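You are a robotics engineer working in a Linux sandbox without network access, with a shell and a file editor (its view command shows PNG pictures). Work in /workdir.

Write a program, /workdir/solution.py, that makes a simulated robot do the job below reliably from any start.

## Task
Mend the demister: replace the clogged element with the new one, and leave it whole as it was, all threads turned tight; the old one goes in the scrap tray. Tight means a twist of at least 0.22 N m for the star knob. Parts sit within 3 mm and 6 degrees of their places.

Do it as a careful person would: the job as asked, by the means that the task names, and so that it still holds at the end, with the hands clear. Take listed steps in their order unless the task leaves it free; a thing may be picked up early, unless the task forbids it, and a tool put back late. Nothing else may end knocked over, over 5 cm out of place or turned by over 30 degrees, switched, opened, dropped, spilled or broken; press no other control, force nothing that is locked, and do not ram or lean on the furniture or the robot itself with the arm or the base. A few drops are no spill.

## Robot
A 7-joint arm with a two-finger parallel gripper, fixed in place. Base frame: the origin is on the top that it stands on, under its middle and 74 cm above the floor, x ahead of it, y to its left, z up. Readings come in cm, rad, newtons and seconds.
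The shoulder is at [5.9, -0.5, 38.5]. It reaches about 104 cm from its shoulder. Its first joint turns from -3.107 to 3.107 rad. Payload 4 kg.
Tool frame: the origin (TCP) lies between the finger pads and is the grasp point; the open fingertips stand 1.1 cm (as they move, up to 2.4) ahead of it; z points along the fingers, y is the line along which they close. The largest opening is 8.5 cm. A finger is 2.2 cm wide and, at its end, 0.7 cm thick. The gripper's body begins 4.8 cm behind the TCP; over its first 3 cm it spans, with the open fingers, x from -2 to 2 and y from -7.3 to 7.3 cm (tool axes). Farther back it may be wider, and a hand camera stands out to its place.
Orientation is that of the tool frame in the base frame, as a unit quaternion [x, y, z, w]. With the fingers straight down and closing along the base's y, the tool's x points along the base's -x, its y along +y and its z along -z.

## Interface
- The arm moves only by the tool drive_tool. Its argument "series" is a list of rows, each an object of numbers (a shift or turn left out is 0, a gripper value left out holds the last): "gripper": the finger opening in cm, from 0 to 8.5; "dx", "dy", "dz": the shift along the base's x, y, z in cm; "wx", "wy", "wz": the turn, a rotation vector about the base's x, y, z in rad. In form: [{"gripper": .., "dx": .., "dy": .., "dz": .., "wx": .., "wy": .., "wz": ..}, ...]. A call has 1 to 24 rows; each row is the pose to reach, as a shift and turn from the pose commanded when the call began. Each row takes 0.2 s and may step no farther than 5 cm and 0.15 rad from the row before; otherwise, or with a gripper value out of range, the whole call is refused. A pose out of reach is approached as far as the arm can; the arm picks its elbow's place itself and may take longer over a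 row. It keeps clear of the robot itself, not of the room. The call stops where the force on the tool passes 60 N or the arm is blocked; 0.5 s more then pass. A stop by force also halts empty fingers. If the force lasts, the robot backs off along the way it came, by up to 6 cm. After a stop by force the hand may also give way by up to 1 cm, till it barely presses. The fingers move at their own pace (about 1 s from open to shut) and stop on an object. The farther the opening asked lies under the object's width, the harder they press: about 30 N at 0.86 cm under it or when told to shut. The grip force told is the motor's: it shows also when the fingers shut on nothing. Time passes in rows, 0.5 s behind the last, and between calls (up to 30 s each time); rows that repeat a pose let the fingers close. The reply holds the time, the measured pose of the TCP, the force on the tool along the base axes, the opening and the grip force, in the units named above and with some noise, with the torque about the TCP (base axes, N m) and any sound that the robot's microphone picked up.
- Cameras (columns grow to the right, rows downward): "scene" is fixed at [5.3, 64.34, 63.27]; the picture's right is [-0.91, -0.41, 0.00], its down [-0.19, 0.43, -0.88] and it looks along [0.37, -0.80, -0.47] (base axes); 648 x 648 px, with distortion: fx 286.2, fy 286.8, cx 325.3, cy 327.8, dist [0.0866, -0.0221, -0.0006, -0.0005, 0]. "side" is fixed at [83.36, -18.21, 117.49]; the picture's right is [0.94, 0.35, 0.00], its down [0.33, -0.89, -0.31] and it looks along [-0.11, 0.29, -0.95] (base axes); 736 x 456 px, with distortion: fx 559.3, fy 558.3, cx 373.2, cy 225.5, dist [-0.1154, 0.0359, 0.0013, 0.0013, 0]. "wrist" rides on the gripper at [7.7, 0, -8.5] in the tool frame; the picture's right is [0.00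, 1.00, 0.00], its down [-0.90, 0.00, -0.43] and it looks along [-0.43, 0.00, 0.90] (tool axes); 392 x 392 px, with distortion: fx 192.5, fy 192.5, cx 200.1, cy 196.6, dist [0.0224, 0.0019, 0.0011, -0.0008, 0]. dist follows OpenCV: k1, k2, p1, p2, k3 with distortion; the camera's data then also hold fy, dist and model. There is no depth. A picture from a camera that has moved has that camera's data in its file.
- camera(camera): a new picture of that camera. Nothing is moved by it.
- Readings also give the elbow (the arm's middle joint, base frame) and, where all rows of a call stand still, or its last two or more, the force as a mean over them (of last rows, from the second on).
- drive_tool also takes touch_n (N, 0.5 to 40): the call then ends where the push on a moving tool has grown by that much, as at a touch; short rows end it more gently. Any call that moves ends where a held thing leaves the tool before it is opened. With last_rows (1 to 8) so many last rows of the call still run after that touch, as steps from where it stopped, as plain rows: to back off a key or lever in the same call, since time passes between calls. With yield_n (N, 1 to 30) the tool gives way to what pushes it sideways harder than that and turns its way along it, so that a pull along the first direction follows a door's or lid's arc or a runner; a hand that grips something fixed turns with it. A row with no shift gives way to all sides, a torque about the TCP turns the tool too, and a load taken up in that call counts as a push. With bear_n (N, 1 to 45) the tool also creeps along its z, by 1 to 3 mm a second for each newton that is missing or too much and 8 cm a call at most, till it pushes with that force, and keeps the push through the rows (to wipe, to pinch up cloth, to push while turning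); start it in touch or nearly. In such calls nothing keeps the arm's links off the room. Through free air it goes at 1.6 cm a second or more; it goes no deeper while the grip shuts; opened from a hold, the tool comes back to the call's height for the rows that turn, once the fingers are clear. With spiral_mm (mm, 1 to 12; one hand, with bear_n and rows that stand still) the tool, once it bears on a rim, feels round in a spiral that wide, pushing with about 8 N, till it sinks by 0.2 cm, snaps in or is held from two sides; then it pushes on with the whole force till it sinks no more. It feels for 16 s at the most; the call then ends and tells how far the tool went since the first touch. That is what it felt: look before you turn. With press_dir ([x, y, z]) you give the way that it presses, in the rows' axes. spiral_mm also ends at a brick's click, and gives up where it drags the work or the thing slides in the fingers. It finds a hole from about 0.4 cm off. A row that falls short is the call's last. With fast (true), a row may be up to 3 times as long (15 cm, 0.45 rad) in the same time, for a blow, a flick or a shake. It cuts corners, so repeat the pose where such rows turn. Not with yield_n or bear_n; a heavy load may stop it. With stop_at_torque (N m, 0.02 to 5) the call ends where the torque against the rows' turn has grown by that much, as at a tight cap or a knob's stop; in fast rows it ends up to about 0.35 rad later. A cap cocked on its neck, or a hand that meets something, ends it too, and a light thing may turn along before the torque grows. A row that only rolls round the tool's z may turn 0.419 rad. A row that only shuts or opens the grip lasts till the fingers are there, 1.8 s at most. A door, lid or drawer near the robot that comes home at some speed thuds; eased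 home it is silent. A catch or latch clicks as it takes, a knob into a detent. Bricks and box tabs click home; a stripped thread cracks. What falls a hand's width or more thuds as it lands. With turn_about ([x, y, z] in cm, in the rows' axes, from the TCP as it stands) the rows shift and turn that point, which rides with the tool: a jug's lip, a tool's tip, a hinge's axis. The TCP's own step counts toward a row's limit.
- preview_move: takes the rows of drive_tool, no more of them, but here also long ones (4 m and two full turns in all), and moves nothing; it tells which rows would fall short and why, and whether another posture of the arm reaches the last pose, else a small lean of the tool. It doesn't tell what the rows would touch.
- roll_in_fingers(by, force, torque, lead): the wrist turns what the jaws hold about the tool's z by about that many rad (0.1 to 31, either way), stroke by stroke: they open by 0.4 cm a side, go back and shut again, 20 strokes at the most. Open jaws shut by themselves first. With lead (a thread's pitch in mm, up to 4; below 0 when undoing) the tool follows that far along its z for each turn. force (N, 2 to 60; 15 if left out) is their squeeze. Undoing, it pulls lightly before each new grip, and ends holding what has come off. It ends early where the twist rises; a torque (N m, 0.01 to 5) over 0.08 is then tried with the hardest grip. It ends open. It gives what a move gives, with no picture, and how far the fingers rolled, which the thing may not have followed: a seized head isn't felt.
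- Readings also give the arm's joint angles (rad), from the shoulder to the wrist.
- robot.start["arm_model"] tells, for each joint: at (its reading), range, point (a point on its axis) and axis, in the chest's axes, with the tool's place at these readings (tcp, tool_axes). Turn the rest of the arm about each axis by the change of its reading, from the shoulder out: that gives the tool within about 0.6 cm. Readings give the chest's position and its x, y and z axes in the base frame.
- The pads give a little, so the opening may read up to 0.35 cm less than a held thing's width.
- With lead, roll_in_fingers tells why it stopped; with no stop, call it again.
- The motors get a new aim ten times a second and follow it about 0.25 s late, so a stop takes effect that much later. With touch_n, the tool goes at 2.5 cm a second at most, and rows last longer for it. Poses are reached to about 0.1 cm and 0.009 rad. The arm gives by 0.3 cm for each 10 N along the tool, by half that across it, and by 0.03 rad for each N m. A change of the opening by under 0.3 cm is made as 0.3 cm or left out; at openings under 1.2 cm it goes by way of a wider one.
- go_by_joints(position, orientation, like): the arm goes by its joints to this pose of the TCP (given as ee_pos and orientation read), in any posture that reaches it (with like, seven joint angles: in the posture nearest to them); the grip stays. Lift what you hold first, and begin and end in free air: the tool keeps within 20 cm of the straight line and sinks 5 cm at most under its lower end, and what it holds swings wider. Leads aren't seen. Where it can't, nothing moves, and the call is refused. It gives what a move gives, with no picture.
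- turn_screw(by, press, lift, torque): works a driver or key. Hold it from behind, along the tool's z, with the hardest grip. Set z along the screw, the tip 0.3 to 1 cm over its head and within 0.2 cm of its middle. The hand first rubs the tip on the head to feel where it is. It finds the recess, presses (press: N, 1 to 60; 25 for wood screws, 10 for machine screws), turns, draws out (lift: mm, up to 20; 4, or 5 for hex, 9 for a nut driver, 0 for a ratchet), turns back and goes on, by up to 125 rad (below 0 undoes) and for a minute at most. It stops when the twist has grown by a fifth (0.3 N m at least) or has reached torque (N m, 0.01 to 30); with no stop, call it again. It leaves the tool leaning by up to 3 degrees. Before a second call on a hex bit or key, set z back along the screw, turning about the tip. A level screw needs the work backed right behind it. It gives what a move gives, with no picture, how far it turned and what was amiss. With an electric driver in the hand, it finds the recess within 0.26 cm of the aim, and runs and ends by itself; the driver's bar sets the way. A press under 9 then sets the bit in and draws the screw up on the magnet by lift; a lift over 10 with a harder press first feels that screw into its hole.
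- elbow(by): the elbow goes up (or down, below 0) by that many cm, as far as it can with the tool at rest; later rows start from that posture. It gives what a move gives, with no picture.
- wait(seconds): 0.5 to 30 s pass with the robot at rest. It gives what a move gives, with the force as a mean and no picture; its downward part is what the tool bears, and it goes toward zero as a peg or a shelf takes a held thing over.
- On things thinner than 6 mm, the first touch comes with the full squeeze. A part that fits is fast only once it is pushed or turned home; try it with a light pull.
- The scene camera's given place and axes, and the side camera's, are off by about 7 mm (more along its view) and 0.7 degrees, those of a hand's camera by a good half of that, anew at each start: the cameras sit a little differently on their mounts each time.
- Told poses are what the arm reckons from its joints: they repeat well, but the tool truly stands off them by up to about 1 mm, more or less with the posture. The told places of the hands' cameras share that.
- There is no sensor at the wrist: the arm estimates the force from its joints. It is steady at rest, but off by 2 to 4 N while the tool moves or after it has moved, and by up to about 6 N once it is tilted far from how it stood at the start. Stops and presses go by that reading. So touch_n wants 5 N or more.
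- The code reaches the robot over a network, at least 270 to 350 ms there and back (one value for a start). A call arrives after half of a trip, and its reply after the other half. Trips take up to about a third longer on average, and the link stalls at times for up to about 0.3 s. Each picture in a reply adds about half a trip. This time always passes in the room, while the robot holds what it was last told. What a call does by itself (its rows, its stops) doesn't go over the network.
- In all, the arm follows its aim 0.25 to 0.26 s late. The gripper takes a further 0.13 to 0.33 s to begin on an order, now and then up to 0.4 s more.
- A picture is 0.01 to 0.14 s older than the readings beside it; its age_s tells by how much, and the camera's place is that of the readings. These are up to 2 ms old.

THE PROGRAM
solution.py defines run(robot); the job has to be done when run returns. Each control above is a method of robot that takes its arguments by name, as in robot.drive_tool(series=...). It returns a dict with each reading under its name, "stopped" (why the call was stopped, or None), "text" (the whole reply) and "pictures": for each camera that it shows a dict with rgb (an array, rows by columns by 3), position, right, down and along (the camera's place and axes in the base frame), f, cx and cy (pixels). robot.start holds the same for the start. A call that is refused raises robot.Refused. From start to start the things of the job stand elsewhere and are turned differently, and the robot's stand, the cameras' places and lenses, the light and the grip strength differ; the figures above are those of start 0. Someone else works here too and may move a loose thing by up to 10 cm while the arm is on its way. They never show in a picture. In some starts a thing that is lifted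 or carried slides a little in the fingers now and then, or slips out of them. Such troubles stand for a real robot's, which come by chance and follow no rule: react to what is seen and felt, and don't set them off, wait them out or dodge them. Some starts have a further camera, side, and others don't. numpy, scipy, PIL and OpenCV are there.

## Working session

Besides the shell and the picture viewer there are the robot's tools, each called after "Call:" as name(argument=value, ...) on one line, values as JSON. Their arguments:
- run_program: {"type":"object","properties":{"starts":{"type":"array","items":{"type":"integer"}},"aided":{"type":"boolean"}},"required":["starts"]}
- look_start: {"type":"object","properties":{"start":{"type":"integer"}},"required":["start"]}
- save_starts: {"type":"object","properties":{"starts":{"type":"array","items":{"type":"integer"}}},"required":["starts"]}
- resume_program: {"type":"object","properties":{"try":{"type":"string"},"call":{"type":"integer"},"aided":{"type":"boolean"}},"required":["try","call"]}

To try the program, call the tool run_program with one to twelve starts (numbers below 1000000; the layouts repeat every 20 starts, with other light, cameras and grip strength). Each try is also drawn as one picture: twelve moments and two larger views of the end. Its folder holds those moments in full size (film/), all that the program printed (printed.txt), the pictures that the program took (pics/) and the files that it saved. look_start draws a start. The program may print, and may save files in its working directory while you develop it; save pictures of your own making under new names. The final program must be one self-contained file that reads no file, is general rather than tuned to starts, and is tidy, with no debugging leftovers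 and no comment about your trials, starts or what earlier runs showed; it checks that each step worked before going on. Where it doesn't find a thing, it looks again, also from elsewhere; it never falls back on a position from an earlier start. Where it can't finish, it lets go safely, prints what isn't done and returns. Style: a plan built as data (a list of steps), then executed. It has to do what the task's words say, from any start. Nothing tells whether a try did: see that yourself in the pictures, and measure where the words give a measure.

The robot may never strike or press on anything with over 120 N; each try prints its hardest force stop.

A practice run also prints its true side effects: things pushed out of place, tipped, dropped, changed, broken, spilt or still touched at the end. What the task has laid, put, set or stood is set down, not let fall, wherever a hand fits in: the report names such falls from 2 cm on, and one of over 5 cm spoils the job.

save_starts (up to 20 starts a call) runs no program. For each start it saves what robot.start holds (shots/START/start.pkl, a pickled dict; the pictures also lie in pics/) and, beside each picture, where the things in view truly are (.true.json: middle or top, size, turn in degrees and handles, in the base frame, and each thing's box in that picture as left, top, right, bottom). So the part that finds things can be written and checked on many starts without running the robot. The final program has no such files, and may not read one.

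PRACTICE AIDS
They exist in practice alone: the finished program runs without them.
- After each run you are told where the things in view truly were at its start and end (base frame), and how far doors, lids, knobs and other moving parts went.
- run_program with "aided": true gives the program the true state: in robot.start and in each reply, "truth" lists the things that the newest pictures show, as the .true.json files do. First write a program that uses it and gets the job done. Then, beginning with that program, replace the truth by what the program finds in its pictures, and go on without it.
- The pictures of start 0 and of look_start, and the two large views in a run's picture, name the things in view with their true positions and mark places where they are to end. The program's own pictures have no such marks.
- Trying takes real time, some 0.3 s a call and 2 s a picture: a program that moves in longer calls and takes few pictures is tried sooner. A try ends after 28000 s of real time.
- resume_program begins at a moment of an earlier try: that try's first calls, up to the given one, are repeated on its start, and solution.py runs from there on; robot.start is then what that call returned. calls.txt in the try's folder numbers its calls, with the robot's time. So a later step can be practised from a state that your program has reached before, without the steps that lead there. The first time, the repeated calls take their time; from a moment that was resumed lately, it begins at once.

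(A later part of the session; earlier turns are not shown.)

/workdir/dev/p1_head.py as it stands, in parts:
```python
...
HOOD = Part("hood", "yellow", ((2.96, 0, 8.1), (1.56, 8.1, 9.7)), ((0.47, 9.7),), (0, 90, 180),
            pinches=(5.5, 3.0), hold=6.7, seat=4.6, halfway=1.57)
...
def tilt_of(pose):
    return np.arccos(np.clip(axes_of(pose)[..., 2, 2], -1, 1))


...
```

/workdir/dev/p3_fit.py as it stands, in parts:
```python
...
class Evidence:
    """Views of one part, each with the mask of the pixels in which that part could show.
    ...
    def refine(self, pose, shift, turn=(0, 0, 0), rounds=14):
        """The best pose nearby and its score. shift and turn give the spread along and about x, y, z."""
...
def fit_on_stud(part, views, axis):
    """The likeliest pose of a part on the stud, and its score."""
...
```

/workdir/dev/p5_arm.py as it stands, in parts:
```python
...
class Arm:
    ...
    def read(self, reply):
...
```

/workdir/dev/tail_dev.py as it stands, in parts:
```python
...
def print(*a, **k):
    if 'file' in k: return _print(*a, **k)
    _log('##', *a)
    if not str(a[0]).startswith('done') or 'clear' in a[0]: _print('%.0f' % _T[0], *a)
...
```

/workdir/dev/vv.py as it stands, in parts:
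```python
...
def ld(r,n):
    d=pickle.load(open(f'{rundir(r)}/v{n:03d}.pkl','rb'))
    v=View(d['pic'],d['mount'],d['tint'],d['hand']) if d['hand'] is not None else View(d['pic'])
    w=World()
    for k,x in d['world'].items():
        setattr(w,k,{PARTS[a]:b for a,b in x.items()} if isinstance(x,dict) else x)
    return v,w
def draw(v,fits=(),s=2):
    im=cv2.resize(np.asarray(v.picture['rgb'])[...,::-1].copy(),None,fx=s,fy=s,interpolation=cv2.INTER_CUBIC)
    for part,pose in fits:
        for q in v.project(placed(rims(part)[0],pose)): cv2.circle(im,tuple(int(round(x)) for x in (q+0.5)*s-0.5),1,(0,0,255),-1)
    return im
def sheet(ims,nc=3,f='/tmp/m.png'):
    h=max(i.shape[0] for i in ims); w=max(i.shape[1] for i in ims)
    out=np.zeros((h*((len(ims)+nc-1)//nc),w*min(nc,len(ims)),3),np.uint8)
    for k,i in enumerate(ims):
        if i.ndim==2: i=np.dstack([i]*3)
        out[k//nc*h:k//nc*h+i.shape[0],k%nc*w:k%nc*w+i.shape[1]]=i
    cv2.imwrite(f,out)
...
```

```bash
cd /workdir/dev && cat p5_arm.py; sed -n 1,260p p6_job.py
```

```text
# ---------------------------------------------------------------- the arm

class Arm:
    """The robot's controls, in terms of hand poses. A stop is a pair: the TCP's position and its turn."""

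    def __init__(self, robot):
        self.robot = robot
        self.read(robot.start)

    def read(self, reply):
        self.position, self.turn = np.array(reply["ee_pos"], float), Rotation.from_quat(reply["orientation"])
        self.aim = self.position, self.turn        # the stop last commanded, from which rows count
        self.gap, self.push = reply["finger_gap"], reply["wrist_force"][2]
        self.joints, self.rolled = reply["joint angles"], reply.get("fingers rolled", np.nan)
        yaw, lean, _ = self.turn.as_euler("ZYX")
        wound = azimuth(self.position) + self.joints[6]
        self.hand = np.r_[self.position, wound + wrap(yaw - wound), lean]

    def call(self, control, **arguments):
        """Work a control of the robot; returns why it stopped, or an empty text."""
        try:
            reply = getattr(self.robot, control)(**arguments)
        except self.robot.Refused as refusal:
            raise Mishap(f"the robot refused a move: {refusal}") from None
        self.read(reply)
        stopped = reply["stopped"] or ""
        if "left the tool" in stopped:
            raise Mishap("it slipped out of the fingers")
        return stopped

    def short_of(self, stop):
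        """How far the tool is from a stop, a tenth of a rad counting as 1 cm."""
        return max(np.linalg.norm(stop[0] - self.position), 10 * (stop[1] * self.turn.inv()).magnitude())

    def drive(self, stops, **options):
        shifts = [np.r_[position - self.aim[0], (turn * self.aim[1].inv()).as_rotvec()] for position, turn in stops]
        rows = [dict(zip(("dx", "dy", "dz", "wx", "wy", "wz"), shift.tolist())) for shift in shifts]
        stopped = self.call("drive_tool", series=rows, **options)
        if not stopped and self.short_of(stops[-1]) < 0.17:
            self.aim = stops[-1]
        return stopped

    def follow(self, hands, pace=1.0):
        """Pass through hand poses at pace cm a row, and come to rest at the last."""
        hands = np.reshape(hands, (-1, 5))
        positions = np.r_[[self.aim[0]], hands[:, :3]]
        turns = Rotation.from_matrix(np.r_[[self.aim[1].as_matrix()], hand_axes(hands)])
        spans = np.maximum(np.linalg.norm(np.diff(positions, axis=0), axis=1) / pace,
                           (turns[1:] * turns[:-1].inv()).magnitude() / 0.11)
        times = np.r_[0, np.cumsum(spans + 1e-6)]
        ticks = np.linspace(0, times[-1], int(times[-1]) + 2)[1:]
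        stops = list(zip(np.array([np.interp(ticks, times, values) for values in positions.T]).T,
                         Slerp(times, turns)(ticks)))
        for first in range(0, len(stops), 22):
            stretch = stops[first:first + 22]
            stopped = self.drive(stretch + stretch[-1:] * 2)
            if not stopped and 0.17 < self.short_of(stretch[-1]) < 1.4:
                stopped = self.drive(stretch[-1:] * 3)
            if stopped:
                raise Mishap(f"the arm was {stopped}")
            if self.short_of(stretch[-1]) > 0.6:
                raise OutOfReach("the arm does not reach where it was sent")

    def rise(self, by):
        self.follow(self.hand + [0, 0, by, 0, 0], 2.0)

    def relax(self):
        """Get the joints away from their ends: draw in a stretched arm, and raise the elbow."""
        if self.joints[3] < 0.4:
            self.follow(self.hand - np.r_[4 * bearing(azimuth(self.position)), 0, 0, 0])
        self.call("elbow", by=30)

    def face_forward(self):
        """If the arm reaches backward over its shoulder, swing it round to reach forward, high over the bench."""
        heading = azimuth(self.position)
        if abs(wrap(self.joints[0] - heading)) > 1.4:
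            self.rise(max(HIGH_UP - self.position[2], 0.0))
            twist = np.clip(self.hand[3] - heading, -1.5, 1.5)
            turn = Rotation.from_matrix(hand_axes(np.r_[self.position, heading + twist, 0]))
            self.call("go_by_joints", position=self.position.tolist(), orientation=turn.as_quat().tolist(),
                      like=[float(heading), 0.4, 0.0, 1.5, 0.0, 1.3, float(twist)])

    def feel_down(self, z):
        """Go straight down to the height z; returns whether a touch ended it."""
        for _ in range(6):
            position, turn = self.aim
            drop = min(position[2] - z, 8.0)
            if drop < 0.05:
                break
            steps = np.linspace(0, drop, int(drop / 0.35) + 2)[1:]
            if self.drive([(position - [0, 0, step], turn) for step in steps], touch_n=6.0):
                return True
        return False

    def feel_round(self, width):
        """Bear on what is under the load and seek its hole in a spiral of that width, in mm."""
        self.call("drive_tool", series=[{}] * 2, bear_n=10, spiral_mm=width)
        position, turn = self.aim
        self.drive([(position + [0, 0, np.clip(0.03 * (self.push - 3), 0, 0.4)], turn)] * 2)

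    def roll(self, way, torque):
        """One spell of turning the knob on (way 1) or off (way -1); returns why it stopped."""
        return self.call("roll_in_fingers", by=31.0 * way, lead=THREAD_PITCH_MM * way, force=20, torque=torque)

    def set_gap(self, gap):
        aim = self.aim
        self.call("drive_tool", series=[{"gripper": float(gap)}])
        self.aim = aim


# ---------------------------------------------------------------- the job

SURE, LIKELY, FAINT, TRACE = 0.76, 0.55, 0.4, 0.2      # scores of a fit


@dataclass
class Load:
    """A part in the fingers; middle and turn are given in the tool frame."""
    part: Part
    grip: Grip
    middle: np.ndarray
    turn: Rotation

    def pose(self, hand):
        axes = Rotation.from_matrix(hand_axes(hand))
        return np.r_[hand[:3] + axes.apply(self.middle), (axes * self.turn).as_rotvec()]

    def hand_for(self, xy, foot, yaw, lean):
        """The hand pose that brings the part's middle over xy and its lowest point to the height foot."""
        hand = np.array([0, 0, 0, yaw, lean], float)
        pose = self.pose(hand)
        hand[:3] = np.r_[xy - pose[:2], foot - foot_of(self.part, pose)]
        return hand

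    def points(self):
        return np.concatenate(hulls(self.part, np.r_[self.middle, self.turn.as_rotvec()]))


class Job:
    """The steps of the job, and the skills that they are made of."""

    def __init__(self, robot):
        self.robot, self.arm, self.world = robot, Arm(robot), World()
        self.mount, self.tint = np.zeros(6), None
        self.survey = []
        self.load, self.goal = None, self.arm.hand
        self.scrapped = False

    # ------------------------------------------------------------ getting about and looking

    def look(self, camera="wrist"):
        picture = self.robot.camera(camera=camera)["pictures"][camera]
        if camera != "wrist":
            return View(picture)
        return View(picture, self.mount, self.tint, (self.arm.position, self.arm.turn.as_matrix(), self.arm.gap))

    def travel(self, goal):
        """Go to a hand pose, or to as near over it as is safe: low and slowly with a load, else high."""
        self.goal = goal
        heights, points = self.world.heights(), hand_points(round(self.arm.gap, 1))
        if self.load:
            heights = np.maximum(heights, self.world.doubtful * np.float32(HOOD.height))
            points = np.r_[points, self.load.points()]
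        self.arm.follow(route(self.arm.hand, goal, points, heights, low=bool(self.load)), 2.0 if self.load else 4.0)

    def look_from(self, hands):
        """Views from these hand poses, or from as near them as the arm gets."""
        views = []
        for hand in hands:
            with suppress(OutOfReach):
                self.travel(hand)
            views.append(self.look())
        return views

    def look_round(self, xy):
        """Four wide views from high over a place."""
        heading = azimuth(xy)
        over = SHOULDER[:2] + np.clip(apart(xy, SHOULDER), 36, 58) * bearing(heading)
        first = np.copysign(1, self.arm.hand[3] - azimuth(self.arm.hand))
        return self.look_from(np.r_[over, HIGH_UP, heading + first * twist, 0] for twist in (2.2, 0.75, -0.75, -2.2))

    def look_at(self, xy, height=LOOKING_HEIGHT):
        """Two close views of a place, from its left and its right."""
        far = float(ramp(apart(xy, SHOULDER), 60, 80))
        reach = np.clip(apart(xy, SHOULDER), 34, 64 + 12 * far)
        first = np.copysign(7 / reach, azimuth(self.arm.hand) - azimuth(xy))
        places, hands = self.world.viewpoints(), []
        for heading in azimuth(xy) + first, azimuth(xy) - first:
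            place = places[apart(places, SHOULDER[:2] + reach * bearing(heading)).argmin()]
            places = places[apart(places, place) > 9]
            hands.append(np.r_[place, height, azimuth(place), -0.35 * far])
        return self.look_from(hands)

    def lookouts(self):
        """Places round the demister to search from."""
        places = self.world.axis + ring(30, 0, 8)[:, :2]
        return [xy for xy in places if on_map(self.world.open, xy) and apart(xy, SHOULDER) > 25]

    # ------------------------------------------------------------ finding the loose things

    def fits(self, part, views, near=None):
        """Poses of a part that the views suggest, on the bench or on the stud, the best first."""
        world = self.world
        evidence = Evidence(part, views, world.parts(without=part, margin=0.3), world.axis)
        allowed = world.may_hold_parts()
        spots = list(evidence.spots(allowed, 6))
        if near is not None:
            spots += list(evidence.spots(allowed & (apart(CELLS, near) < 12), 3)) + [near]
        fits = evidence.search(np.unique(np.reshape(spots, (-1, 2)), axis=0), world.floors())
        if fits:
            freed, score = evidence.refine(fits[0][0], (0.3, 0.3, 0.3), (0.2, 0.2, 0.2), 20)
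            if score > fits[0][1] + 0.06:
                fits[0] = freed, score
        if part is OLD:        # it stands out less from the tray than from the bench
            fits = [(pose, score + 0.15 * on_map(world.tray_cells(1.0), pose)) for pose, score in fits]
        return best_first(fits + [fit_on_stud(part, views, world.axis)])

    def leads(self, part):
        """Places where a part may be, found by looking ever farther afield."""
        if part in self.world.last_seen:
            yield self.world.last_seen[part]
        for xy in [None] + self.lookouts():
            views = self.look_round(self.world.axis) if xy is None else self.look_at(xy, 32.0)
            for view in views:
                self.world.absorb(view)
            yield from (pose[:2] for pose, score in self.fits(part, views) if score > FAINT)

    def locate(self, part):
        """The pose of a part; it is searched for unless it is known."""
        if part in self.world.poses:
            return self.world.poses[part]
        self.arm.set_gap(8.5)
        best, visited = (None, LIKELY, None), []
        for xy in self.leads(part):
            for _ in range(3):
                if any(apart(xy, other) < 3 for other in visited):
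                    break
                visited.append(xy)
                views = self.look_at(xy)
                fits = self.fits(part, views, xy)
                best = best_first([best] + [(pose, score, views) for pose, score in fits if apart(pose, xy) < 10])[0]
                if best[1] > SURE or fits[0][1] < FAINT:
                    break
                xy = fits[0][0][:2]
            if best[1] > SURE:
                break
        pose, _, views = best
        if pose is None:
            raise Mishap(f"the {part.name} is nowhere to be seen")
        self.world.note(part, pose)
        for view in views:
            self.world.absorb(view)
        return pose

    def confirm(self, part):
        """Check by a new picture that a part lies where it is thought to, and correct its pose."""
        known, view = self.world.poses[part], self.look()
        evidence = Evidence(part, [view])
        pose, score = best_first(evidence.refine(evidence.along(known, [0])[0], (spread, spread, 0))
                                 for spread in (0.2, 0.8))[0]
        if self.arm.hand[4] > 0.1:         # a grazing view tells little along its line of sight
            sight = (known[:3] - view.eye) / np.linalg.norm(known[:3] - view.eye)
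            pose[:2] -= sight[:2] * (sight @ (pose - known)[:3])
        if score < (TRACE if apart(known, self.world.axis) < 9 else FAINT) or apart(pose, known) > 0.6:
            self.world.forget(part)
            raise Mishap(f"the {part.name} is not where it was")
        self.world.note(part, pose)
        self.world.absorb(view)
        return pose

    def locate_tray(self):
        places = [self.world.tray[:2]] if self.world.tray is not None else []
        for xy in places + self.lookouts():
            for _ in range(2):
                views = self.look_at(xy, 26.0)
                if not self.world.find_tray(views):
                    break
                if apart(self.world.tray, xy) < 6:
                    for view in views:
                        self.world.absorb(view)
                    return
                xy = self.world.tray[:2]
        raise Mishap("the scrap tray is nowhere to be seen")

    # ------------------------------------------------------------ taking and putting down

    def reach_for(self, part, grip):
        """Bring the open fingers round a part, making sure twice on the way that it is still there."""
        planned = self.world.poses[part]
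        if abs(self.arm.gap - grip.opening) > 0.3:
            self.arm.set_gap(grip.opening)
        self.travel(grip.hand)
        hand = grip.hand + np.r_[(self.confirm(part) - planned)[:2], 0, 0, 0]
        self.arm.follow(np.r_[hand[:2], self.arm.hand[2], hand[3:]])
        for _ in range(3):
            if not self.arm.feel_down(hand[2]) or self.arm.hand[2] < hand[2] + 0.3:
                break
            self.arm.rise(0.4)
        else:
            self.world.forget(part)
            raise Mishap(f"the hand met something on its way down to the {part.name}")
        closer = grip.hand + np.r_[(self.confirm(part) - planned)[:2], 0, 0, 0]
        if apart(closer, hand) > 0.12:
            self.arm.follow(closer)

    def take(self, part, grip):
        self.reach_for(part, grip)
        pose, back = self.world.poses[part], self.arm.turn.inv()
        load = Load(part, grip, back.apply(pose[:3] - self.arm.position) * [1, 0, 1],
                    back * Rotation.from_rotvec(np.array(pose[3:])))
        self.world.forget(part)
        if part is KNOB and self.world.on_stud(part, pose):
            self.unscrew()
        else:
            self.arm.set_gap(0)
        if grip.haphazard:
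            grip.width = max(self.arm.gap, 1.5)
        if abs(self.arm.gap - grip.width) > 0.5:
            raise Mishap(f"the fingers did not close on the {part.name}")
        self.load = load

    def unscrew(self):
        """Turn the knob off its thread, and keep hold of it."""
        for _ in range(6):
            stopped = self.arm.roll(-1, UNDOING_TORQUE)
            if "come off" in stopped:
                return
            if stopped:
                break
        raise Mishap(f"the knob does not come off ({stopped or 'no end to the thread'})")

    def tighten(self):
        """Turn the knob on until a further try meets the full torque and hardly moves it."""
        for torque in TIGHTENING_TORQUES:
            stopped = self.arm.roll(1, torque)
            if "rose to the torque" in stopped and abs(self.arm.rolled) < 0.5:
                return
            if stopped and "rose to the torque" not in stopped and "too hard" not in stopped:
                break
        raise Mishap(f"the knob does not come tight ({stopped or 'it keeps turning'})")

    def see_load(self, least):
        """See how far the held part has slid in the fingers; returns the height of its foot, or None."""
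        load = self.load
        evidence = Evidence(load.part, [self.look()])
        pose, _ = evidence.along(load.pose(self.arm.hand), np.arange(-4, 1, 0.1))
        if load.grip.upright:
            pose, score = evidence.refine(pose, (0.02, 0.02, 0.15))
        else:
            pose, score = evidence.refine(pose, (0.5, 0.5, 0.5), (0.1, 0.1, 0.1))
        if score < least:
            return None
        load.middle = self.arm.turn.inv().apply(pose[:3] - self.arm.position) * [1, 0, 1]
        return foot_of(load.part, pose)

    def check_load(self, least):
        foot = self.see_load(least)
        if foot is None:
            raise Mishap(f"the {self.load.part.name} does not sit properly in the fingers")
        return foot

    def best_hand(self, spots, costs, floor):
        """The best hand pose for bringing the load to one of these spots."""
        load, lean = self.load, self.load.grip.final_lean
        if not len(spots):
            raise Mishap(f"there is no room for the {load.part.name}")
        hands = np.array([load.hand_for(xy, floor, azimuth(xy) + twist, lean) for xy in spots for twist in TWISTS])
        twists = hands[:, 3] - azimuth(hands)
```

```bash
cd /workdir/dev && sed -n 260,520p p6_job.py; cat tail_dev.py tail_fault.py tail_res.py res.sh tr.sh vv.py
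```

```text
        twists = hands[:, 3] - azimuth(hands)
        costs = np.repeat(costs, len(TWISTS)) + difficulty(self.world, hands, load.grip.opening, self.world.heights()) \
            + 0.3 * abs(twists - self.arm.hand[3] + azimuth(self.arm.hand))
        if tilt_of(load.pose(hands[0])) > 0.5:
            costs += 3 * abs(np.cos(twists))       # a part that lies crosswise is easier to right
        if np.isinf(costs.min()):
            raise Mishap(f"the arm cannot put the {load.part.name} down where it belongs")
        return hands[costs.argmin()]

    def set_down(self, hand):
        """Lower the load from over a hand pose until it bears, and let it go."""
        load, contact = self.load, np.inf
        floor = foot_of(load.part, load.pose(hand))
        for _ in range(4):
            if not self.arm.feel_down(hand[2] - 1.0):
                raise Mishap(f"the {load.part.name} found nothing to stand on")
            if self.arm.hand[2] < hand[2] + 0.5 or abs(self.arm.hand[2] - contact) < 0.3:
                break
            contact = self.arm.hand[2]
            self.arm.rise(0.8)
        early = self.arm.hand[2] - hand[2]
        if early > 4.5 or early > 1.0 and (self.see_load(SURE) or floor) > floor + 1.0:
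            self.world.doubtful |= apart(CELLS, hand) < 6
            raise Mishap(f"something is in the way of the {load.part.name}")
        pose = load.pose(self.arm.hand)
        self.release()
        if load.grip.upright:
            self.world.note(load.part, resting(load.part, pose, floor))
            self.confirm(load.part)

    def release(self):
        load, self.load = self.load, None
        self.world.forget(load.part, load.pose(self.arm.hand))
        self.arm.set_gap(load.grip.opening)
        self.arm.rise(8.0)

    def park(self):
        hand = self.best_hand(*parking_spots(self.world, self.arm.hand), 0.0)
        self.travel(hand)
        self.set_down(hand)

    def thread_on(self, depth):
        """Carry the load over the stud and lower it until it bears with its foot at about the height depth."""
        load, part, axis = self.load, self.load.part, self.world.axis
        yaw = self.best_hand([axis], [0.0], depth)[3]
        self.travel(load.hand_for(axis, STUD_TOP + 3.0, yaw, 0))
        self.arm.follow(load.hand_for(axis, self.check_load(FAINT), yaw, 0))
        self.arm.feel_down(max(load.hand_for(axis, depth - 0.6, yaw, 0)[2], STUD_TOP - 5.0))
        for width in (0, 2, 4, 6):
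            if width:
                self.arm.feel_round(width)
            if self.check_load(TRACE) < depth + 0.28:
                return
        raise Mishap(f"the {part.name} does not go home")

    def check_seat(self, part):
        seated = resting(part, self.world.axis, part.seat)
        pose, score = fit_on_stud(part, self.look_at(self.world.axis, 23.0), self.world.axis)
        if score < LIKELY or abs(pose[2] - seated[2]) > 0.28:
            self.world.forget(part, seated)
            raise Mishap(f"the {part.name} is not on its seat")
        self.world.note(part, seated)

    def put_down_here(self):
        self.arm.feel_down(0.0)
        self.release()

    def free_hand(self):
        """After a mishap: put down what is still held, and draw back with open fingers."""
        for put_down in (self.park, self.park, self.park, self.put_down_here):
            self.world.failed.append(self.goal)
            try:
                self.arm.relax()
                if self.load and abs(self.arm.gap - self.load.grip.width) > 0.8:
                    self.world.forget(self.load.part, self.arm.hand)
                    self.load = None
                    self.arm.call("wait", seconds=3)
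                if self.load:
                    part = self.load.part
                    put_down()
                    self.world.forget(part)
                self.arm.set_gap(np.clip(self.arm.gap, 7.0, 8.5))
                self.arm.rise(max(LOOKING_HEIGHT - self.arm.hand[2], 0.0))
                self.arm.face_forward()
                return
            except Mishap as mishap:
                print(f"  while freeing the hand: {mishap}")

    # ------------------------------------------------------------ the steps

    def take_posture(self):
        self.arm.face_forward()

    def hood_leads(self):
        """Views in which to look for the demister, from ever more places."""
        pictures = self.robot.start["pictures"]
        yield [View(picture) for camera, picture in pictures.items() if camera != "wrist"]
        for heading in azimuth(self.arm.hand), 0.0, 0.8, 1.5, -0.8, -1.5:
            views = self.look_round(SHOULDER[:2] + 45 * bearing(heading))
            yield views + [self.look(camera) for camera in pictures if camera != "wrist"]

    def find_demister(self):
        world, self.tint = self.world, None
        for leads in self.hood_leads():
            sightings = best_first(sighting for view in leads for sighting in hood_sightings(view))
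            for guess in [xy for xy, share in sightings[:3] if share > 0.35]:
                views = self.look_round(guess)
                seen = [xy for view in views for xy, share in hood_sightings(view) if share > 0.18 and apart(xy, guess) < 10]
                hood, hood_score = Evidence(HOOD, views).refine(
                    resting(HOOD, np.median(seen or [guess], 0), HOOD.seat), (1, 1, 0))
                knob, knob_score = Evidence(KNOB, views).refine(resting(KNOB, hood, KNOB.seat), (0.5, 0.5, 0))
                if hood_score + knob_score > 0.47:
                    world.axis, self.survey = knob[:2], [(view.picture, view.hand) for view in views]
                    around = np.concatenate([ring(radius, 0, 40) for radius in (12, 16, 20)]) + [*world.axis, 0]
                    self.tint = np.median(np.concatenate([lookup(view.tones, view.project(around)) for view in views]), 0)[:2]
                    return self.map_bench()
        raise Mishap("the demister is nowhere to be seen")

    def map_bench(self):
        world = self.world
        views = [View(picture, self.mount, self.tint, hand) for picture, hand in self.survey]
        for part in (OLD, DISC, HOOD, KNOB):
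            world.note(part, resting(part, world.axis, part.seat))
        world.find_plate(views)
        world.find_tray(views)
        for view in views:
            world.absorb(view)
        fits = [fit for fit in self.fits(NEW, views) if not world.on_stud(NEW, fit[0]) and fit[1] > FAINT]
        if fits:
            world.last_seen[NEW] = fits[0][0][:2]

    def measure_axis(self):
        """Place the stud, and the hand camera on its mount, by the hood's vents as seen from all round."""
        world = self.world
        first = np.copysign(1, self.arm.hand[3] - azimuth(self.arm.hand))
        views = self.look_from(np.r_[world.axis, z, azimuth(world.axis) + first * twist, 0]
                               for twist, z in ((2.2, 25), (1.1, 20), (0, 25), (-1.1, 20), (-2.2, 25), (-2.2, 20), (0, 20)))
        found = calibrate(views, world.axis)
        if found is None:
            raise Mishap("the hood's vents do not show clearly")
        self.mount, world.axis = found
        self.map_bench()

    def set_aside(self, part):
        """Leave a part standing on the bench, where the hand can take it from straight above."""
        for _ in range(6):
            pose = self.locate(part)
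            grip = plan_grip(self.world, part, pose)
            if grip.upright and apart(pose, self.world.axis) > 7 and not on_map(self.world.tray_cells(0), pose):
                return grip
            self.take(part, grip)
            self.park()
        raise Mishap(f"the {part.name} will not stand")

    def scrap(self, part):
        """Leave a part set down in the tray."""
        for _ in range(3):
            pose = self.locate(part)
            if self.scrapped and on_map(self.world.tray_cells(1.5), pose) and foot_of(part, pose) < 1.0:
                return
            self.scrapped = False
            self.locate_tray()
            self.take(part, plan_grip(self.world, part, pose, righting=False))
            for _ in range(3):
                tray = self.world.tray
                hand = self.best_hand(*tray_spots(self.world), TRAY_FLOOR)
                self.travel(hand + [0, 0, TRAY_RIM + 3, 0, 0])
                if not self.world.find_tray([self.look()], hulls(part, self.load.pose(self.arm.hand), 1.0)):
                    self.world.tray = tray
                if apart(self.world.tray, tray) < 2.5:
                    self.world.tray = tray
                    break
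            self.set_down(hand)
            self.scrapped = True
            self.locate_tray()
        raise Mishap(f"the {part.name} does not stay in the tray")

    def refit(self, part):
        pose = self.locate(part)
        self.take(part, plan_grip(self.world, part, pose) if self.world.on_stud(part, pose) else self.set_aside(part))
        self.thread_on(part.seat)
        self.release()
        self.check_seat(part)

    def screw_on(self, part):
        pose = self.locate(part)
        if self.world.on_stud(part, pose):
            self.reach_for(part, plan_grip(self.world, part, pose))
        else:
            self.take(part, self.set_aside(part))
            self.thread_on(STUD_TOP - 0.55)
        self.load = None
        self.world.forget(part, self.world.axis)
        self.tighten()
        self.arm.set_gap(8.5)
        self.arm.rise(6.0)
        self.check_seat(part)

    def check_tray(self, part):
        self.world.forget(part)
        self.scrap(part)

    def stand_clear(self):
        self.travel(np.r_[self.arm.hand[:2], 32.0, self.arm.hand[3:]])


# ---------------------------------------------------------------- the plan

PLAN = [
    ("take up a working posture", Job.take_posture),
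    ("find the demister", Job.find_demister),
    ("measure where its stud stands", Job.measure_axis),
    ("find the new element", Job.locate, NEW),
    ("unscrew the star knob and set it aside", Job.set_aside, KNOB),
    ("lift off the hood", Job.set_aside, HOOD),
    ("lift off the baffle disc", Job.set_aside, DISC),
    ("put the clogged element in the scrap tray", Job.scrap, OLD),
    ("fit the new element", Job.refit, NEW),
    ("refit the baffle disc", Job.refit, DISC),
    ("refit the hood", Job.refit, HOOD),
    ("screw the star knob on tight", Job.screw_on, KNOB),
    ("see that the clogged element is still in the tray", Job.check_tray, OLD),
    ("take the hand clear", Job.stand_clear),
]
ATTEMPTS = 7


def run(robot):
    job = Job(robot)
    for index, (title, action, *parts) in enumerate(PLAN):
        for _ in range(ATTEMPTS):
            try:
                action(job, *parts)
                print(f"done: {title}")
                break
            except Mishap as mishap:
                print(f"{title}: {mishap}")
                job.free_hand()
        else:
            print("NOT DONE: " + "; ".join(step[0] for step in PLAN[index:]))
            return


# ===== development tracing (not part of the final program) =====
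import time as _time
np.set_printoptions(precision=2, suppress=True, linewidth=200)
_LOG = open('trace.txt', 'w')
_T = [0.0, 0]
def _log(*a): print('%6.1f' % _T[0], *a, file=_LOG, flush=True)
def _fmt(x):
    if isinstance(x, Part): return x.name
    if isinstance(x, Grip): return 'Grip(%s tw%.2f w%.1f fl%.2f %s)' % (x.hand, x.hand[3]-azimuth(x.hand), x.width, x.final_lean, x.upright)
    if isinstance(x, (float, np.floating)): return '%.2f' % x
    if isinstance(x, (World, Job, View, Evidence)): return ''
    if isinstance(x, np.ndarray) and x.shape == (6,): return '%s t%.0f' % (x[:3], np.degrees(tilt_of(x)))
    if isinstance(x, (list, tuple)): return '(' + ' '.join(_fmt(y) for y in x[:3]) + ')'
    if isinstance(x, np.ndarray) and x.size > 8: return '[..]'
    return str(x)
def _trace(f):
    def g(*a, **k):
        t = _time.process_time()
        try: r = f(*a, **k)
        except Mishap as m: _log('!!', f.__name__, *map(_fmt, a), '->', m); raise
        _log('  ', f.__name__, *map(_fmt, a), '->', _fmt(r), '[%.1fs]' % (_time.process_time() - t)); return r
    return g
for _n in 'fits locate confirm locate_tray take see_load best_hand set_down thread_on check_seat'.split(): setattr(Job, _n, _trace(getattr(Job, _n)))
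plan_grip = _trace(plan_grip); fit_on_stud = _trace(fit_on_stud); calibrate = _trace(calibrate); fit_rectangle = _trace(fit_rectangle)
_refine = Evidence.refine
def _r(self, *a, **k):
    r = _refine(self, *a, **k)
    import sys
    if sys._getframe(1).f_code.co_name in ('<genexpr>', 'see_load', 'check_seat', 'find_demister'): _log('     fit', _fmt(r))
    return r
Evidence.refine = _r
_call = Arm.call
def _c(self, control, **k):
    try: return _call(self, control, **k)
    finally:
        o = self.last; _T[0] = o['t']
        _log('        ', control[:5], len(k.get('series', [])), {a: b for a, b in k.items() if a != 'series'} or '', self.hand, 'q', np.array(o['joint angles']), 'F', o['wrist_force'], 'Tz', o['wrist_torque'][2], 'gap', self.gap, 'G', o['grasp_force'], o.get('fingers rolled', ''), (o.get('stopped') or '')[:70], [l for l in o.get('text', '').split('\n') if 'out of reach' in l or 'heard' in l or 'spiral' in l or 'felt' in l or 'sound' in l or 'first touch' in l] or '')
Arm.call = _c
_read = Arm.read
def _rd(self, reply): self.last = reply; _read(self, reply)
Arm.read = _rd
_look = Job.look
def _lk(self, camera='wrist'):
    import pickle
    v = _look(self, camera); _T[1] += 1; _log('         look', _T[1])
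    pickle.dump({'pic': v.picture, 'hand': v.hand, 'mount': self.mount, 'tint': self.tint, 'world': {k: ({p.name: x for p, x in w.items()} if isinstance(w, dict) else w) for k, w in vars(self.world).items()}}, open('v%03d.pkl' % _T[1], 'wb'))
    return v
Job.look = _lk
_print = print
def print(*a, **k):
    if 'file' in k: return _print(*a, **k)
    _log('##', *a)
    if not str(a[0]).startswith('done') or 'clear' in a[0]: _print('%.0f' % _T[0], *a)
ATTEMPTS = 6
# practice-only fault injection: let go of the load at a random moment of a carry
import os as _os
_R = np.random.default_rng(int.from_bytes(_os.urandom(4), 'little'))
_F = {'job': None, 'left': None, 'n': 0, 'load': None}
_P, _MAX = 0.3, 3
_init = Job.__init__
def _i(self, robot): _init(self, robot); _F['job'] = self
Job.__init__ = _i
_drive = Arm.drive
def _d(self, stops, **options):
    load = _F['job'].load
    if load is not _F['load']:
        _F['load'] = load
        _F['left'] = int(_R.integers(3, 30)) if load and _F['n'] < _MAX and _R.random() < _P else None
    if load is None or _F['left'] is None: return _drive(self, stops, **options)
    if _F['left'] >= len(stops):
        _F['left'] -= len(stops); return _drive(self, stops, **options)
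    k = _F['left']; _F['left'] = None; _F['n'] += 1
    use = stops[:k + 4]
    rows = [dict(zip(("dx", "dy", "dz", "wx", "wy", "wz"), np.r_[p - self.aim[0], (t * self.aim[1].inv()).as_rotvec()].tolist())) for p, t in use]
    for r in rows[k:]: r['gripper'] = min(load.grip.width + 2.0, 8.5)
    self.call('drive_tool', series=rows, **options); self.set_gap(min(load.grip.width + 2.0, 8.5))
    raise Mishap('INJECTED drop of %s at %s' % (load.part.name, np.round(load.pose(self.hand)[:3], 0)))
Arm.drive = _d
ATTEMPTS = 7

# ===== resume harness =====
def run(robot):
    import pickle, glob
    d = pickle.load(open(sorted(glob.glob('/workdir/runs/*%s' % RES[0]))[-1] + '/v%03d.pkl' % RES[1], 'rb'))
    P = {p.name: p for p in (KNOB, HOOD, DISC, OLD, NEW)}
    job = Job(robot); job.mount, job.tint = d['mount'], d['tint']
    for k, x in d['world'].items(): setattr(job.world, k, {P[a]: b for a, b in x.items()} if isinstance(x, dict) else x)
    job.scrapped = RES[2] > 7
    job.free_hand()
    for index, (title, action, *parts) in list(enumerate(PLAN))[RES[2]:RES[3]]:
        for _ in range(ATTEMPTS):
            try:
                action(job, *parts); print(f"ok: {title}"); break
            except Mishap as mishap:
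                print(f"{title}: {mishap}"); job.free_hand()
        else:
            print("NOT DONE"); return
#!/bin/bash
# res.sh run view# firststep laststep+1 [extra tails]
echo "RES = ('$1', $2, $3, $4)" > /tmp/res_cfg.py; shift 4; /workdir/dev/build.sh tail_dev.py /tmp/res_cfg.py tail_res.py "$@"
#!/bin/bash
# tr.sh run from to [all]
f=$(ls -d /workdir/runs/*$1 | tail -1)/trace.txt
awk -v a=$2 -v b=$3 '$1>=a && $1<=b' $f | { if [ -z "$4" ]; then grep -v -e '  drive' -e ' look ' -e ' fit (' -e ' fit_rect'; else cat; fi; } | sed 's/  */ /g' | cut -c1-230
import sys, glob, pickle, numpy as np, cv2
src=''.join(open(f'/workdir/dev/{f}').read() for f in ['p1_head.py','p2_view.py','p3_fit.py','p4_world.py','p5_arm.py','p6_job.py'])
exec(src)
np.set_printoptions(precision=2, suppress=True, linewidth=200)
PARTS={p.name:p for p in (KNOB,HOOD,DISC,OLD,NEW)}
def rundir(r): return sorted(glob.glob(f'/workdir/runs/*{r}'))[-1]
def ld(r,n):
    d=pickle.load(open(f'{rundir(r)}/v{n:03d}.pkl','rb'))
    v=View(d['pic'],d['mount'],d['tint'],d['hand']) if d['hand'] is not None else View(d['pic'])
    w=World()
    for k,x in d['world'].items():
        setattr(w,k,{PARTS[a]:b for a,b in x.items()} if isinstance(x,dict) else x)
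    return v,w
def draw(v,fits=(),s=2):
    im=cv2.resize(np.asarray(v.picture['rgb'])[...,::-1].copy(),None,fx=s,fy=s,interpolation=cv2.INTER_CUBIC)
    for part,pose in fits:
        for q in v.project(placed(rims(part)[0],pose)): cv2.circle(im,tuple(int(round(x)) for x in (q+0.5)*s-0.5),1,(0,0,255),-1)
    return im
def sheet(ims,nc=3,f='/tmp/m.png'):
    h=max(i.shape[0] for i in ims); w=max(i.shape[1] for i in ims)
    out=np.zeros((h*((len(ims)+nc-1)//nc),w*min(nc,len(ims)),3),np.uint8)
    for k,i in enumerate(ims):
        if i.ndim==2: i=np.dstack([i]*3)
        out[k//nc*h:k//nc*h+i.shape[0],k%nc*w:k%nc*w+i.shape[1]]=i
    cv2.imwrite(f,out)
if __name__=='__main__':
    r=sys.argv[1]; ns=[int(a) for a in sys.argv[2:]]
    ims=[]
    for n in ns:
        im=draw(ld(r,n)[0],s=2 if len(ns)<=2 else 1); cv2.putText(im,str(n),(5,20),0,0.7,(0,0,255),2); ims.append(im)
    sheet(ims,2 if len(ns)<=4 else 4)
```

```bash
cd /workdir/dev && export OMP_NUM_THREADS=1; python3 vv.py 021_start53 46 47; ls /workdir/runs | tail -30; grep -n "look 4[4-8]" /workdir/runs/*021_start53/trace.txt; ./tr.sh 021_start53 0 2000 | tail -60 | head -40
```

```text
013_start42
013_start43
013_start44
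013_start45
013_start47
013_start49
013_start51
013_start57
013_start58
013_start59
013_start61
014_start47
017_start59
018_start4
018_start47
018_start55
019_start58
020_start58
021_start42
021_start46
021_start47
021_start48
021_start49
021_start50
021_start52
021_start53
021_start54
021_start55
021_start56
021_start57
268: 483.0          look 44
276: 490.6          look 45
289: 505.1          look 46
291: 507.7          look 47
295: 515.5          look 48
 794.9 fit_on_stud hood ( ) [60.04 24.01] -> ([60. 24. 9.77] t2 0.60) [0.2s]
 794.9 fits hood ( ) -> (([60. 24. 9.77] t2 0.60) ([54.31 21.7 5.49] t0 0.08) ([53.43 19.96 5.4 ] t180 0.05)) [1.2s]
 802.7 fit_on_stud hood ( ) [60.04 24.01] -> ([59.82 24.05 9.46] t1 0.22) [0.2s]
 802.7 fits hood ( ) -> (([59.82 24.05 9.46] t1 0.22) ([56.72 16.58 2.87] t90 0.19) ([56.16 15.64 2.94] t90 0.16)) [1.2s]
 809.6 fit_on_stud hood ( ) [60.04 24.01] -> ([60.07 24.05 9.58] t1 0.46) [0.2s]
 809.6 fits hood ( ) -> (([60.07 24.05 9.58] t1 0.46) ([64.25 12.94 2.99] t90 0.37) ([64.06 10.91 2.93] t90 0.31)) [1.5s]
 816.8 fit_on_stud hood ( ) [60.04 24.01] -> ([60.04 24.01 9.45] t0 0.00) [0.2s]
 816.8 fits hood ( ) -> (([60.04 24.01 9.45] t0 0.00)) [0.2s]
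 822.2 fit_on_stud hood ( ) [60.04 24.01] -> ([60.02 23.98 9.42] t0 0.03) [0.2s]
 822.2 fits hood ( ) -> (([60.02 23.98 9.42] t0 0.03)) [0.2s]
 827.9 fit_on_stud hood ( ) [60.04 24.01] -> ([59.74 23.89 12.52] t6 0.59) [0.2s]
 827.9 fits hood ( ) -> (([59.74 23.89 12.52] t6 0.59) ([53.7 35.58 2.96] t90 0.30) ([54.4 34.96 2.95] t90 0.28)) [1.6s]
 835.8 fit_on_stud hood ( ) [60.04 24.01] -> ([59.98 23.84 9.94] t1 0.07) [0.2s]
 835.8 fits hood ( ) -> (([51.47 26.48 2.93] t90 0.11) ([50.62 26.61 4.84] t0 0.09) ([51.05 26.14 4.81] t180 0.07)) [1.2s]
 835.8 !! locate hood -> the hood is nowhere to be seen
 835.8 ## refit the hood: the hood is nowhere to be seen
 839.0 elbow 0 {'by': 30} [78.96 10. 31.96 0.14 -0.27] q [ 0.28 0.96 0.48 0.68 -0.43 1.3 0.16] F [1.3, 1.7, -1.3] Tz -0.05 gap 8.51 G 0.0 ['out of reach, approached as far as the arm can: row 1']
 847.9 fit_on_stud hood ( ) [60.04 24.01] -> ([60.04 23.93 12.77] t2 0.49) [0.1s]
 847.9 fits hood ( ) [59.92 23.91] -> (([60.04 23.93 12.77] t2 0.49) ([52.49 27.92 3.07] t90 0.22) ([52.49 27.92 3.07] t90 0.22)) [2.0s]
 869.2 fit_on_stud hood ( ) [60.04 24.01] -> ([59.8 23.93 9.46] t5 0.52) [0.3s]
 869.2 fits hood ( ) -> (([59.8 23.93 9.46] t5 0.52) ([54.81 21.61 5.4 ] t149 0.12) ([54.05 22.57 3.47] t90 0.02)) [1.9s]
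 879.9 fit_on_stud hood ( ) [60.04 24.01] -> ([59.99 24. 9.69] t3 0.59) [0.1s]
 879.9 fits hood ( ) -> (([59.99 24. 9.69] t3 0.59) ([53.91 21.57 5.44] t0 0.07) ([53.49 19.93 5.48] t180 0.05)) [1.1s]
 887.6 fit_on_stud hood ( ) [60.04 24.01] -> ([59.82 24.11 9.42] t1 0.22) [0.1s]
 887.6 fits hood ( ) -> (([59.82 24.11 9.42] t1 0.22) ([56.55 16.04 4.79] t0 0.13) ([55.64 14.83 2.91] t90 0.12)) [1.0s]
 894.7 fit_on_stud hood ( ) [60.04 24.01] -> ([60.09 24.05 9.61] t1 0.44) [0.1s]
 894.7 fits hood ( ) -> (([60.09 24.05 9.61] t1 0.44) ([64.33 13.05 2.96] t90 0.36) ([64. 10.78 2.88] t90 0.30)) [1.1s]
 901.4 fit_on_stud hood ( ) [60.04 24.01] -> ([60.04 24.01 9.45] t0 0.00) [0.2s]
 901.4 fits hood ( ) -> (([60.04 24.01 9.45] t0 0.00)) [0.2s]
 906.6 fit_on_stud hood ( ) [60.04 24.01] -> ([60.02 24.02 9.85] t1 0.04) [0.2s]
 906.6 fits hood ( ) -> (([60.02 24.02 9.85] t1 0.04)) [0.2s]
 912.2 fit_on_stud hood ( ) [60.04 24.01] -> ([59.83 23.97 11.98] t3 0.49) [0.1s]
 912.2 fits hood ( ) -> (([59.83 23.97 11.98] t3 0.49) ([55.6 33.84 2.99] t90 0.30) ([53.36 36.53 3.17] t90 0.26)) [1.5s]
 919.9 fit_on_stud hood ( ) [60.04 24.01] -> ([60. 23.86 9.62] t2 0.07) [0.1s]
 919.9 fits hood ( ) -> (([51.43 26.51 2.96] t90 0.11) ([50.74 26.62 4.81] t0 0.09) ([51.36 26.03 4.81] t180 0.07)) [1.1s]
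 919.9 !! locate hood -> the hood is nowhere to be seen
 919.9 ## refit the hood: the hood is nowhere to be seen
 923.0 elbow 0 {'by': 30} [79.04 10.01 32.02 0.14 -0.27] q [ 0.24 0.95 0.34 0.68 -0.3 1.27 0.12] F [0.2, -0.1, 0.3] Tz -0.04 gap 8.51 G 0.1 ['out of reach, approached as far as the arm can: row 1']
 931.9 fit_on_stud hood ( ) [60.04 24.01] -> ([60.06 23.97 12.73] t2 0.48) [0.1s]
 931.9 fits hood ( ) [59.92 23.91] -> (([60.06 23.97 12.73] t2 0.48) ([54.55 17.75 2.97] t90 0.24) ([52.47 27.93 3.11] t90 0.21)) [1.5s]
```

View /tmp/m.png

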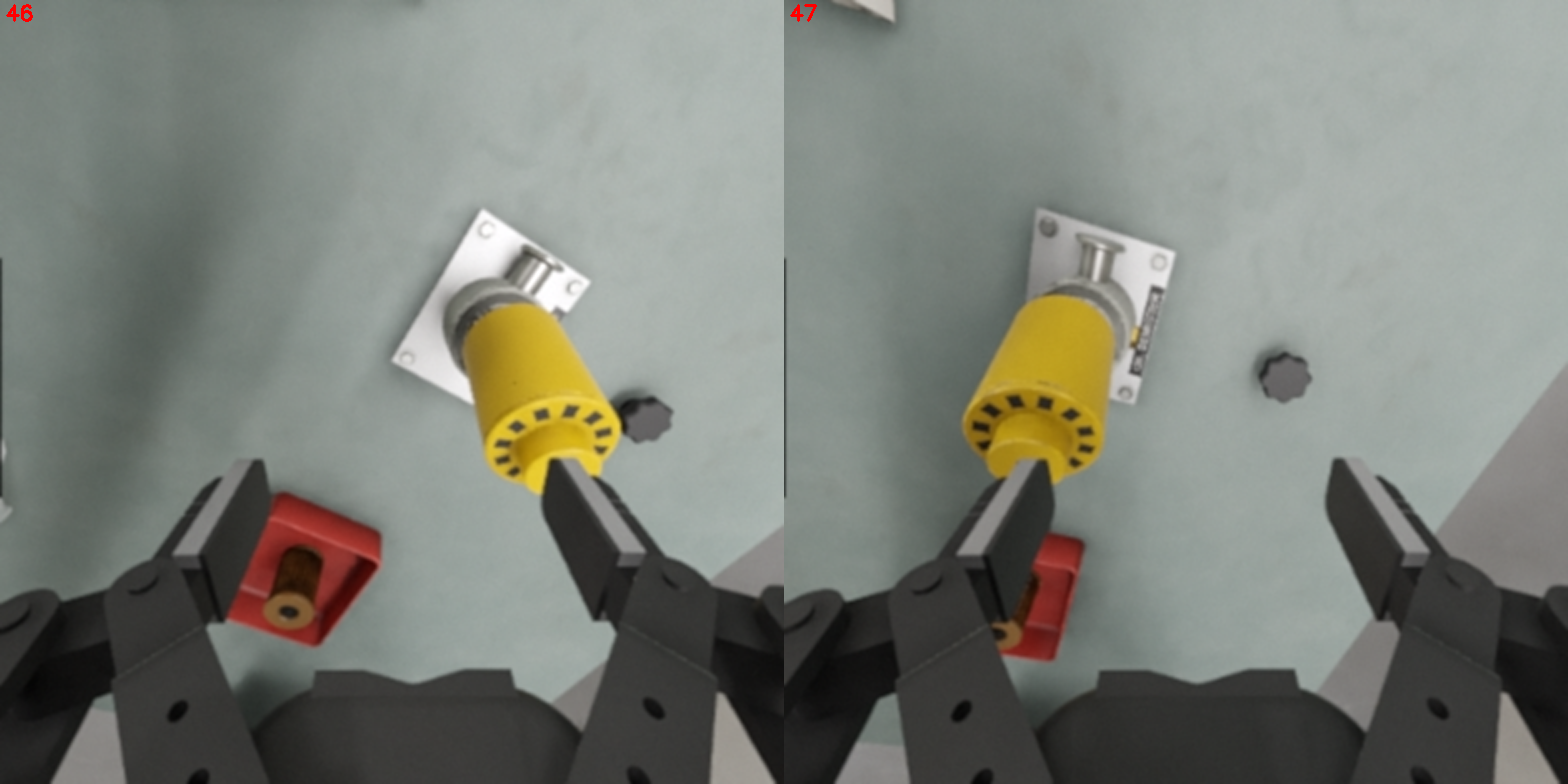

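```bash
cd /workdir/dev && export OMP_NUM_THREADS=1; cat > /tmp/a1.py <<'E'
exec(open('/workdir/dev/vv.py').read().split("if __name__")[0])
vs=[ld('021_start53',n) for n in (46,47)]; w=vs[0][1]; views=[v for v,_ in vs]
ev=Evidence(HOOD,views)
p,s=fit_on_stud(HOOD,views,w.axis); print(p[:3],np.degrees(tilt_of(p)),s)
for sh,tu,ro in (((.4,.4,.2),(.08,.08,0),14),((.5,.5,.3),(.1,.1,0),20),((.3,.3,.3),(.2,.2,.2),20)):
    q,s=ev.refine(p,sh,tu,ro); print(q[:3],np.degrees(tilt_of(q)),s)
sheet([draw(v,[(HOOD,q)]) for v in views],2)
E
python3 /tmp/a1.py
```

```text
[60.04 23.97 12.71] 1.953446182276747 0.47653667958067175
[59.26 23.54 12.47] 15.26611673366128 0.899902403200098
[59.27 23.55 12.42] 14.976049084038767 0.9016830482181973
[59.26 23.55 12.44] 15.284456679027235 0.9026859398422759
```

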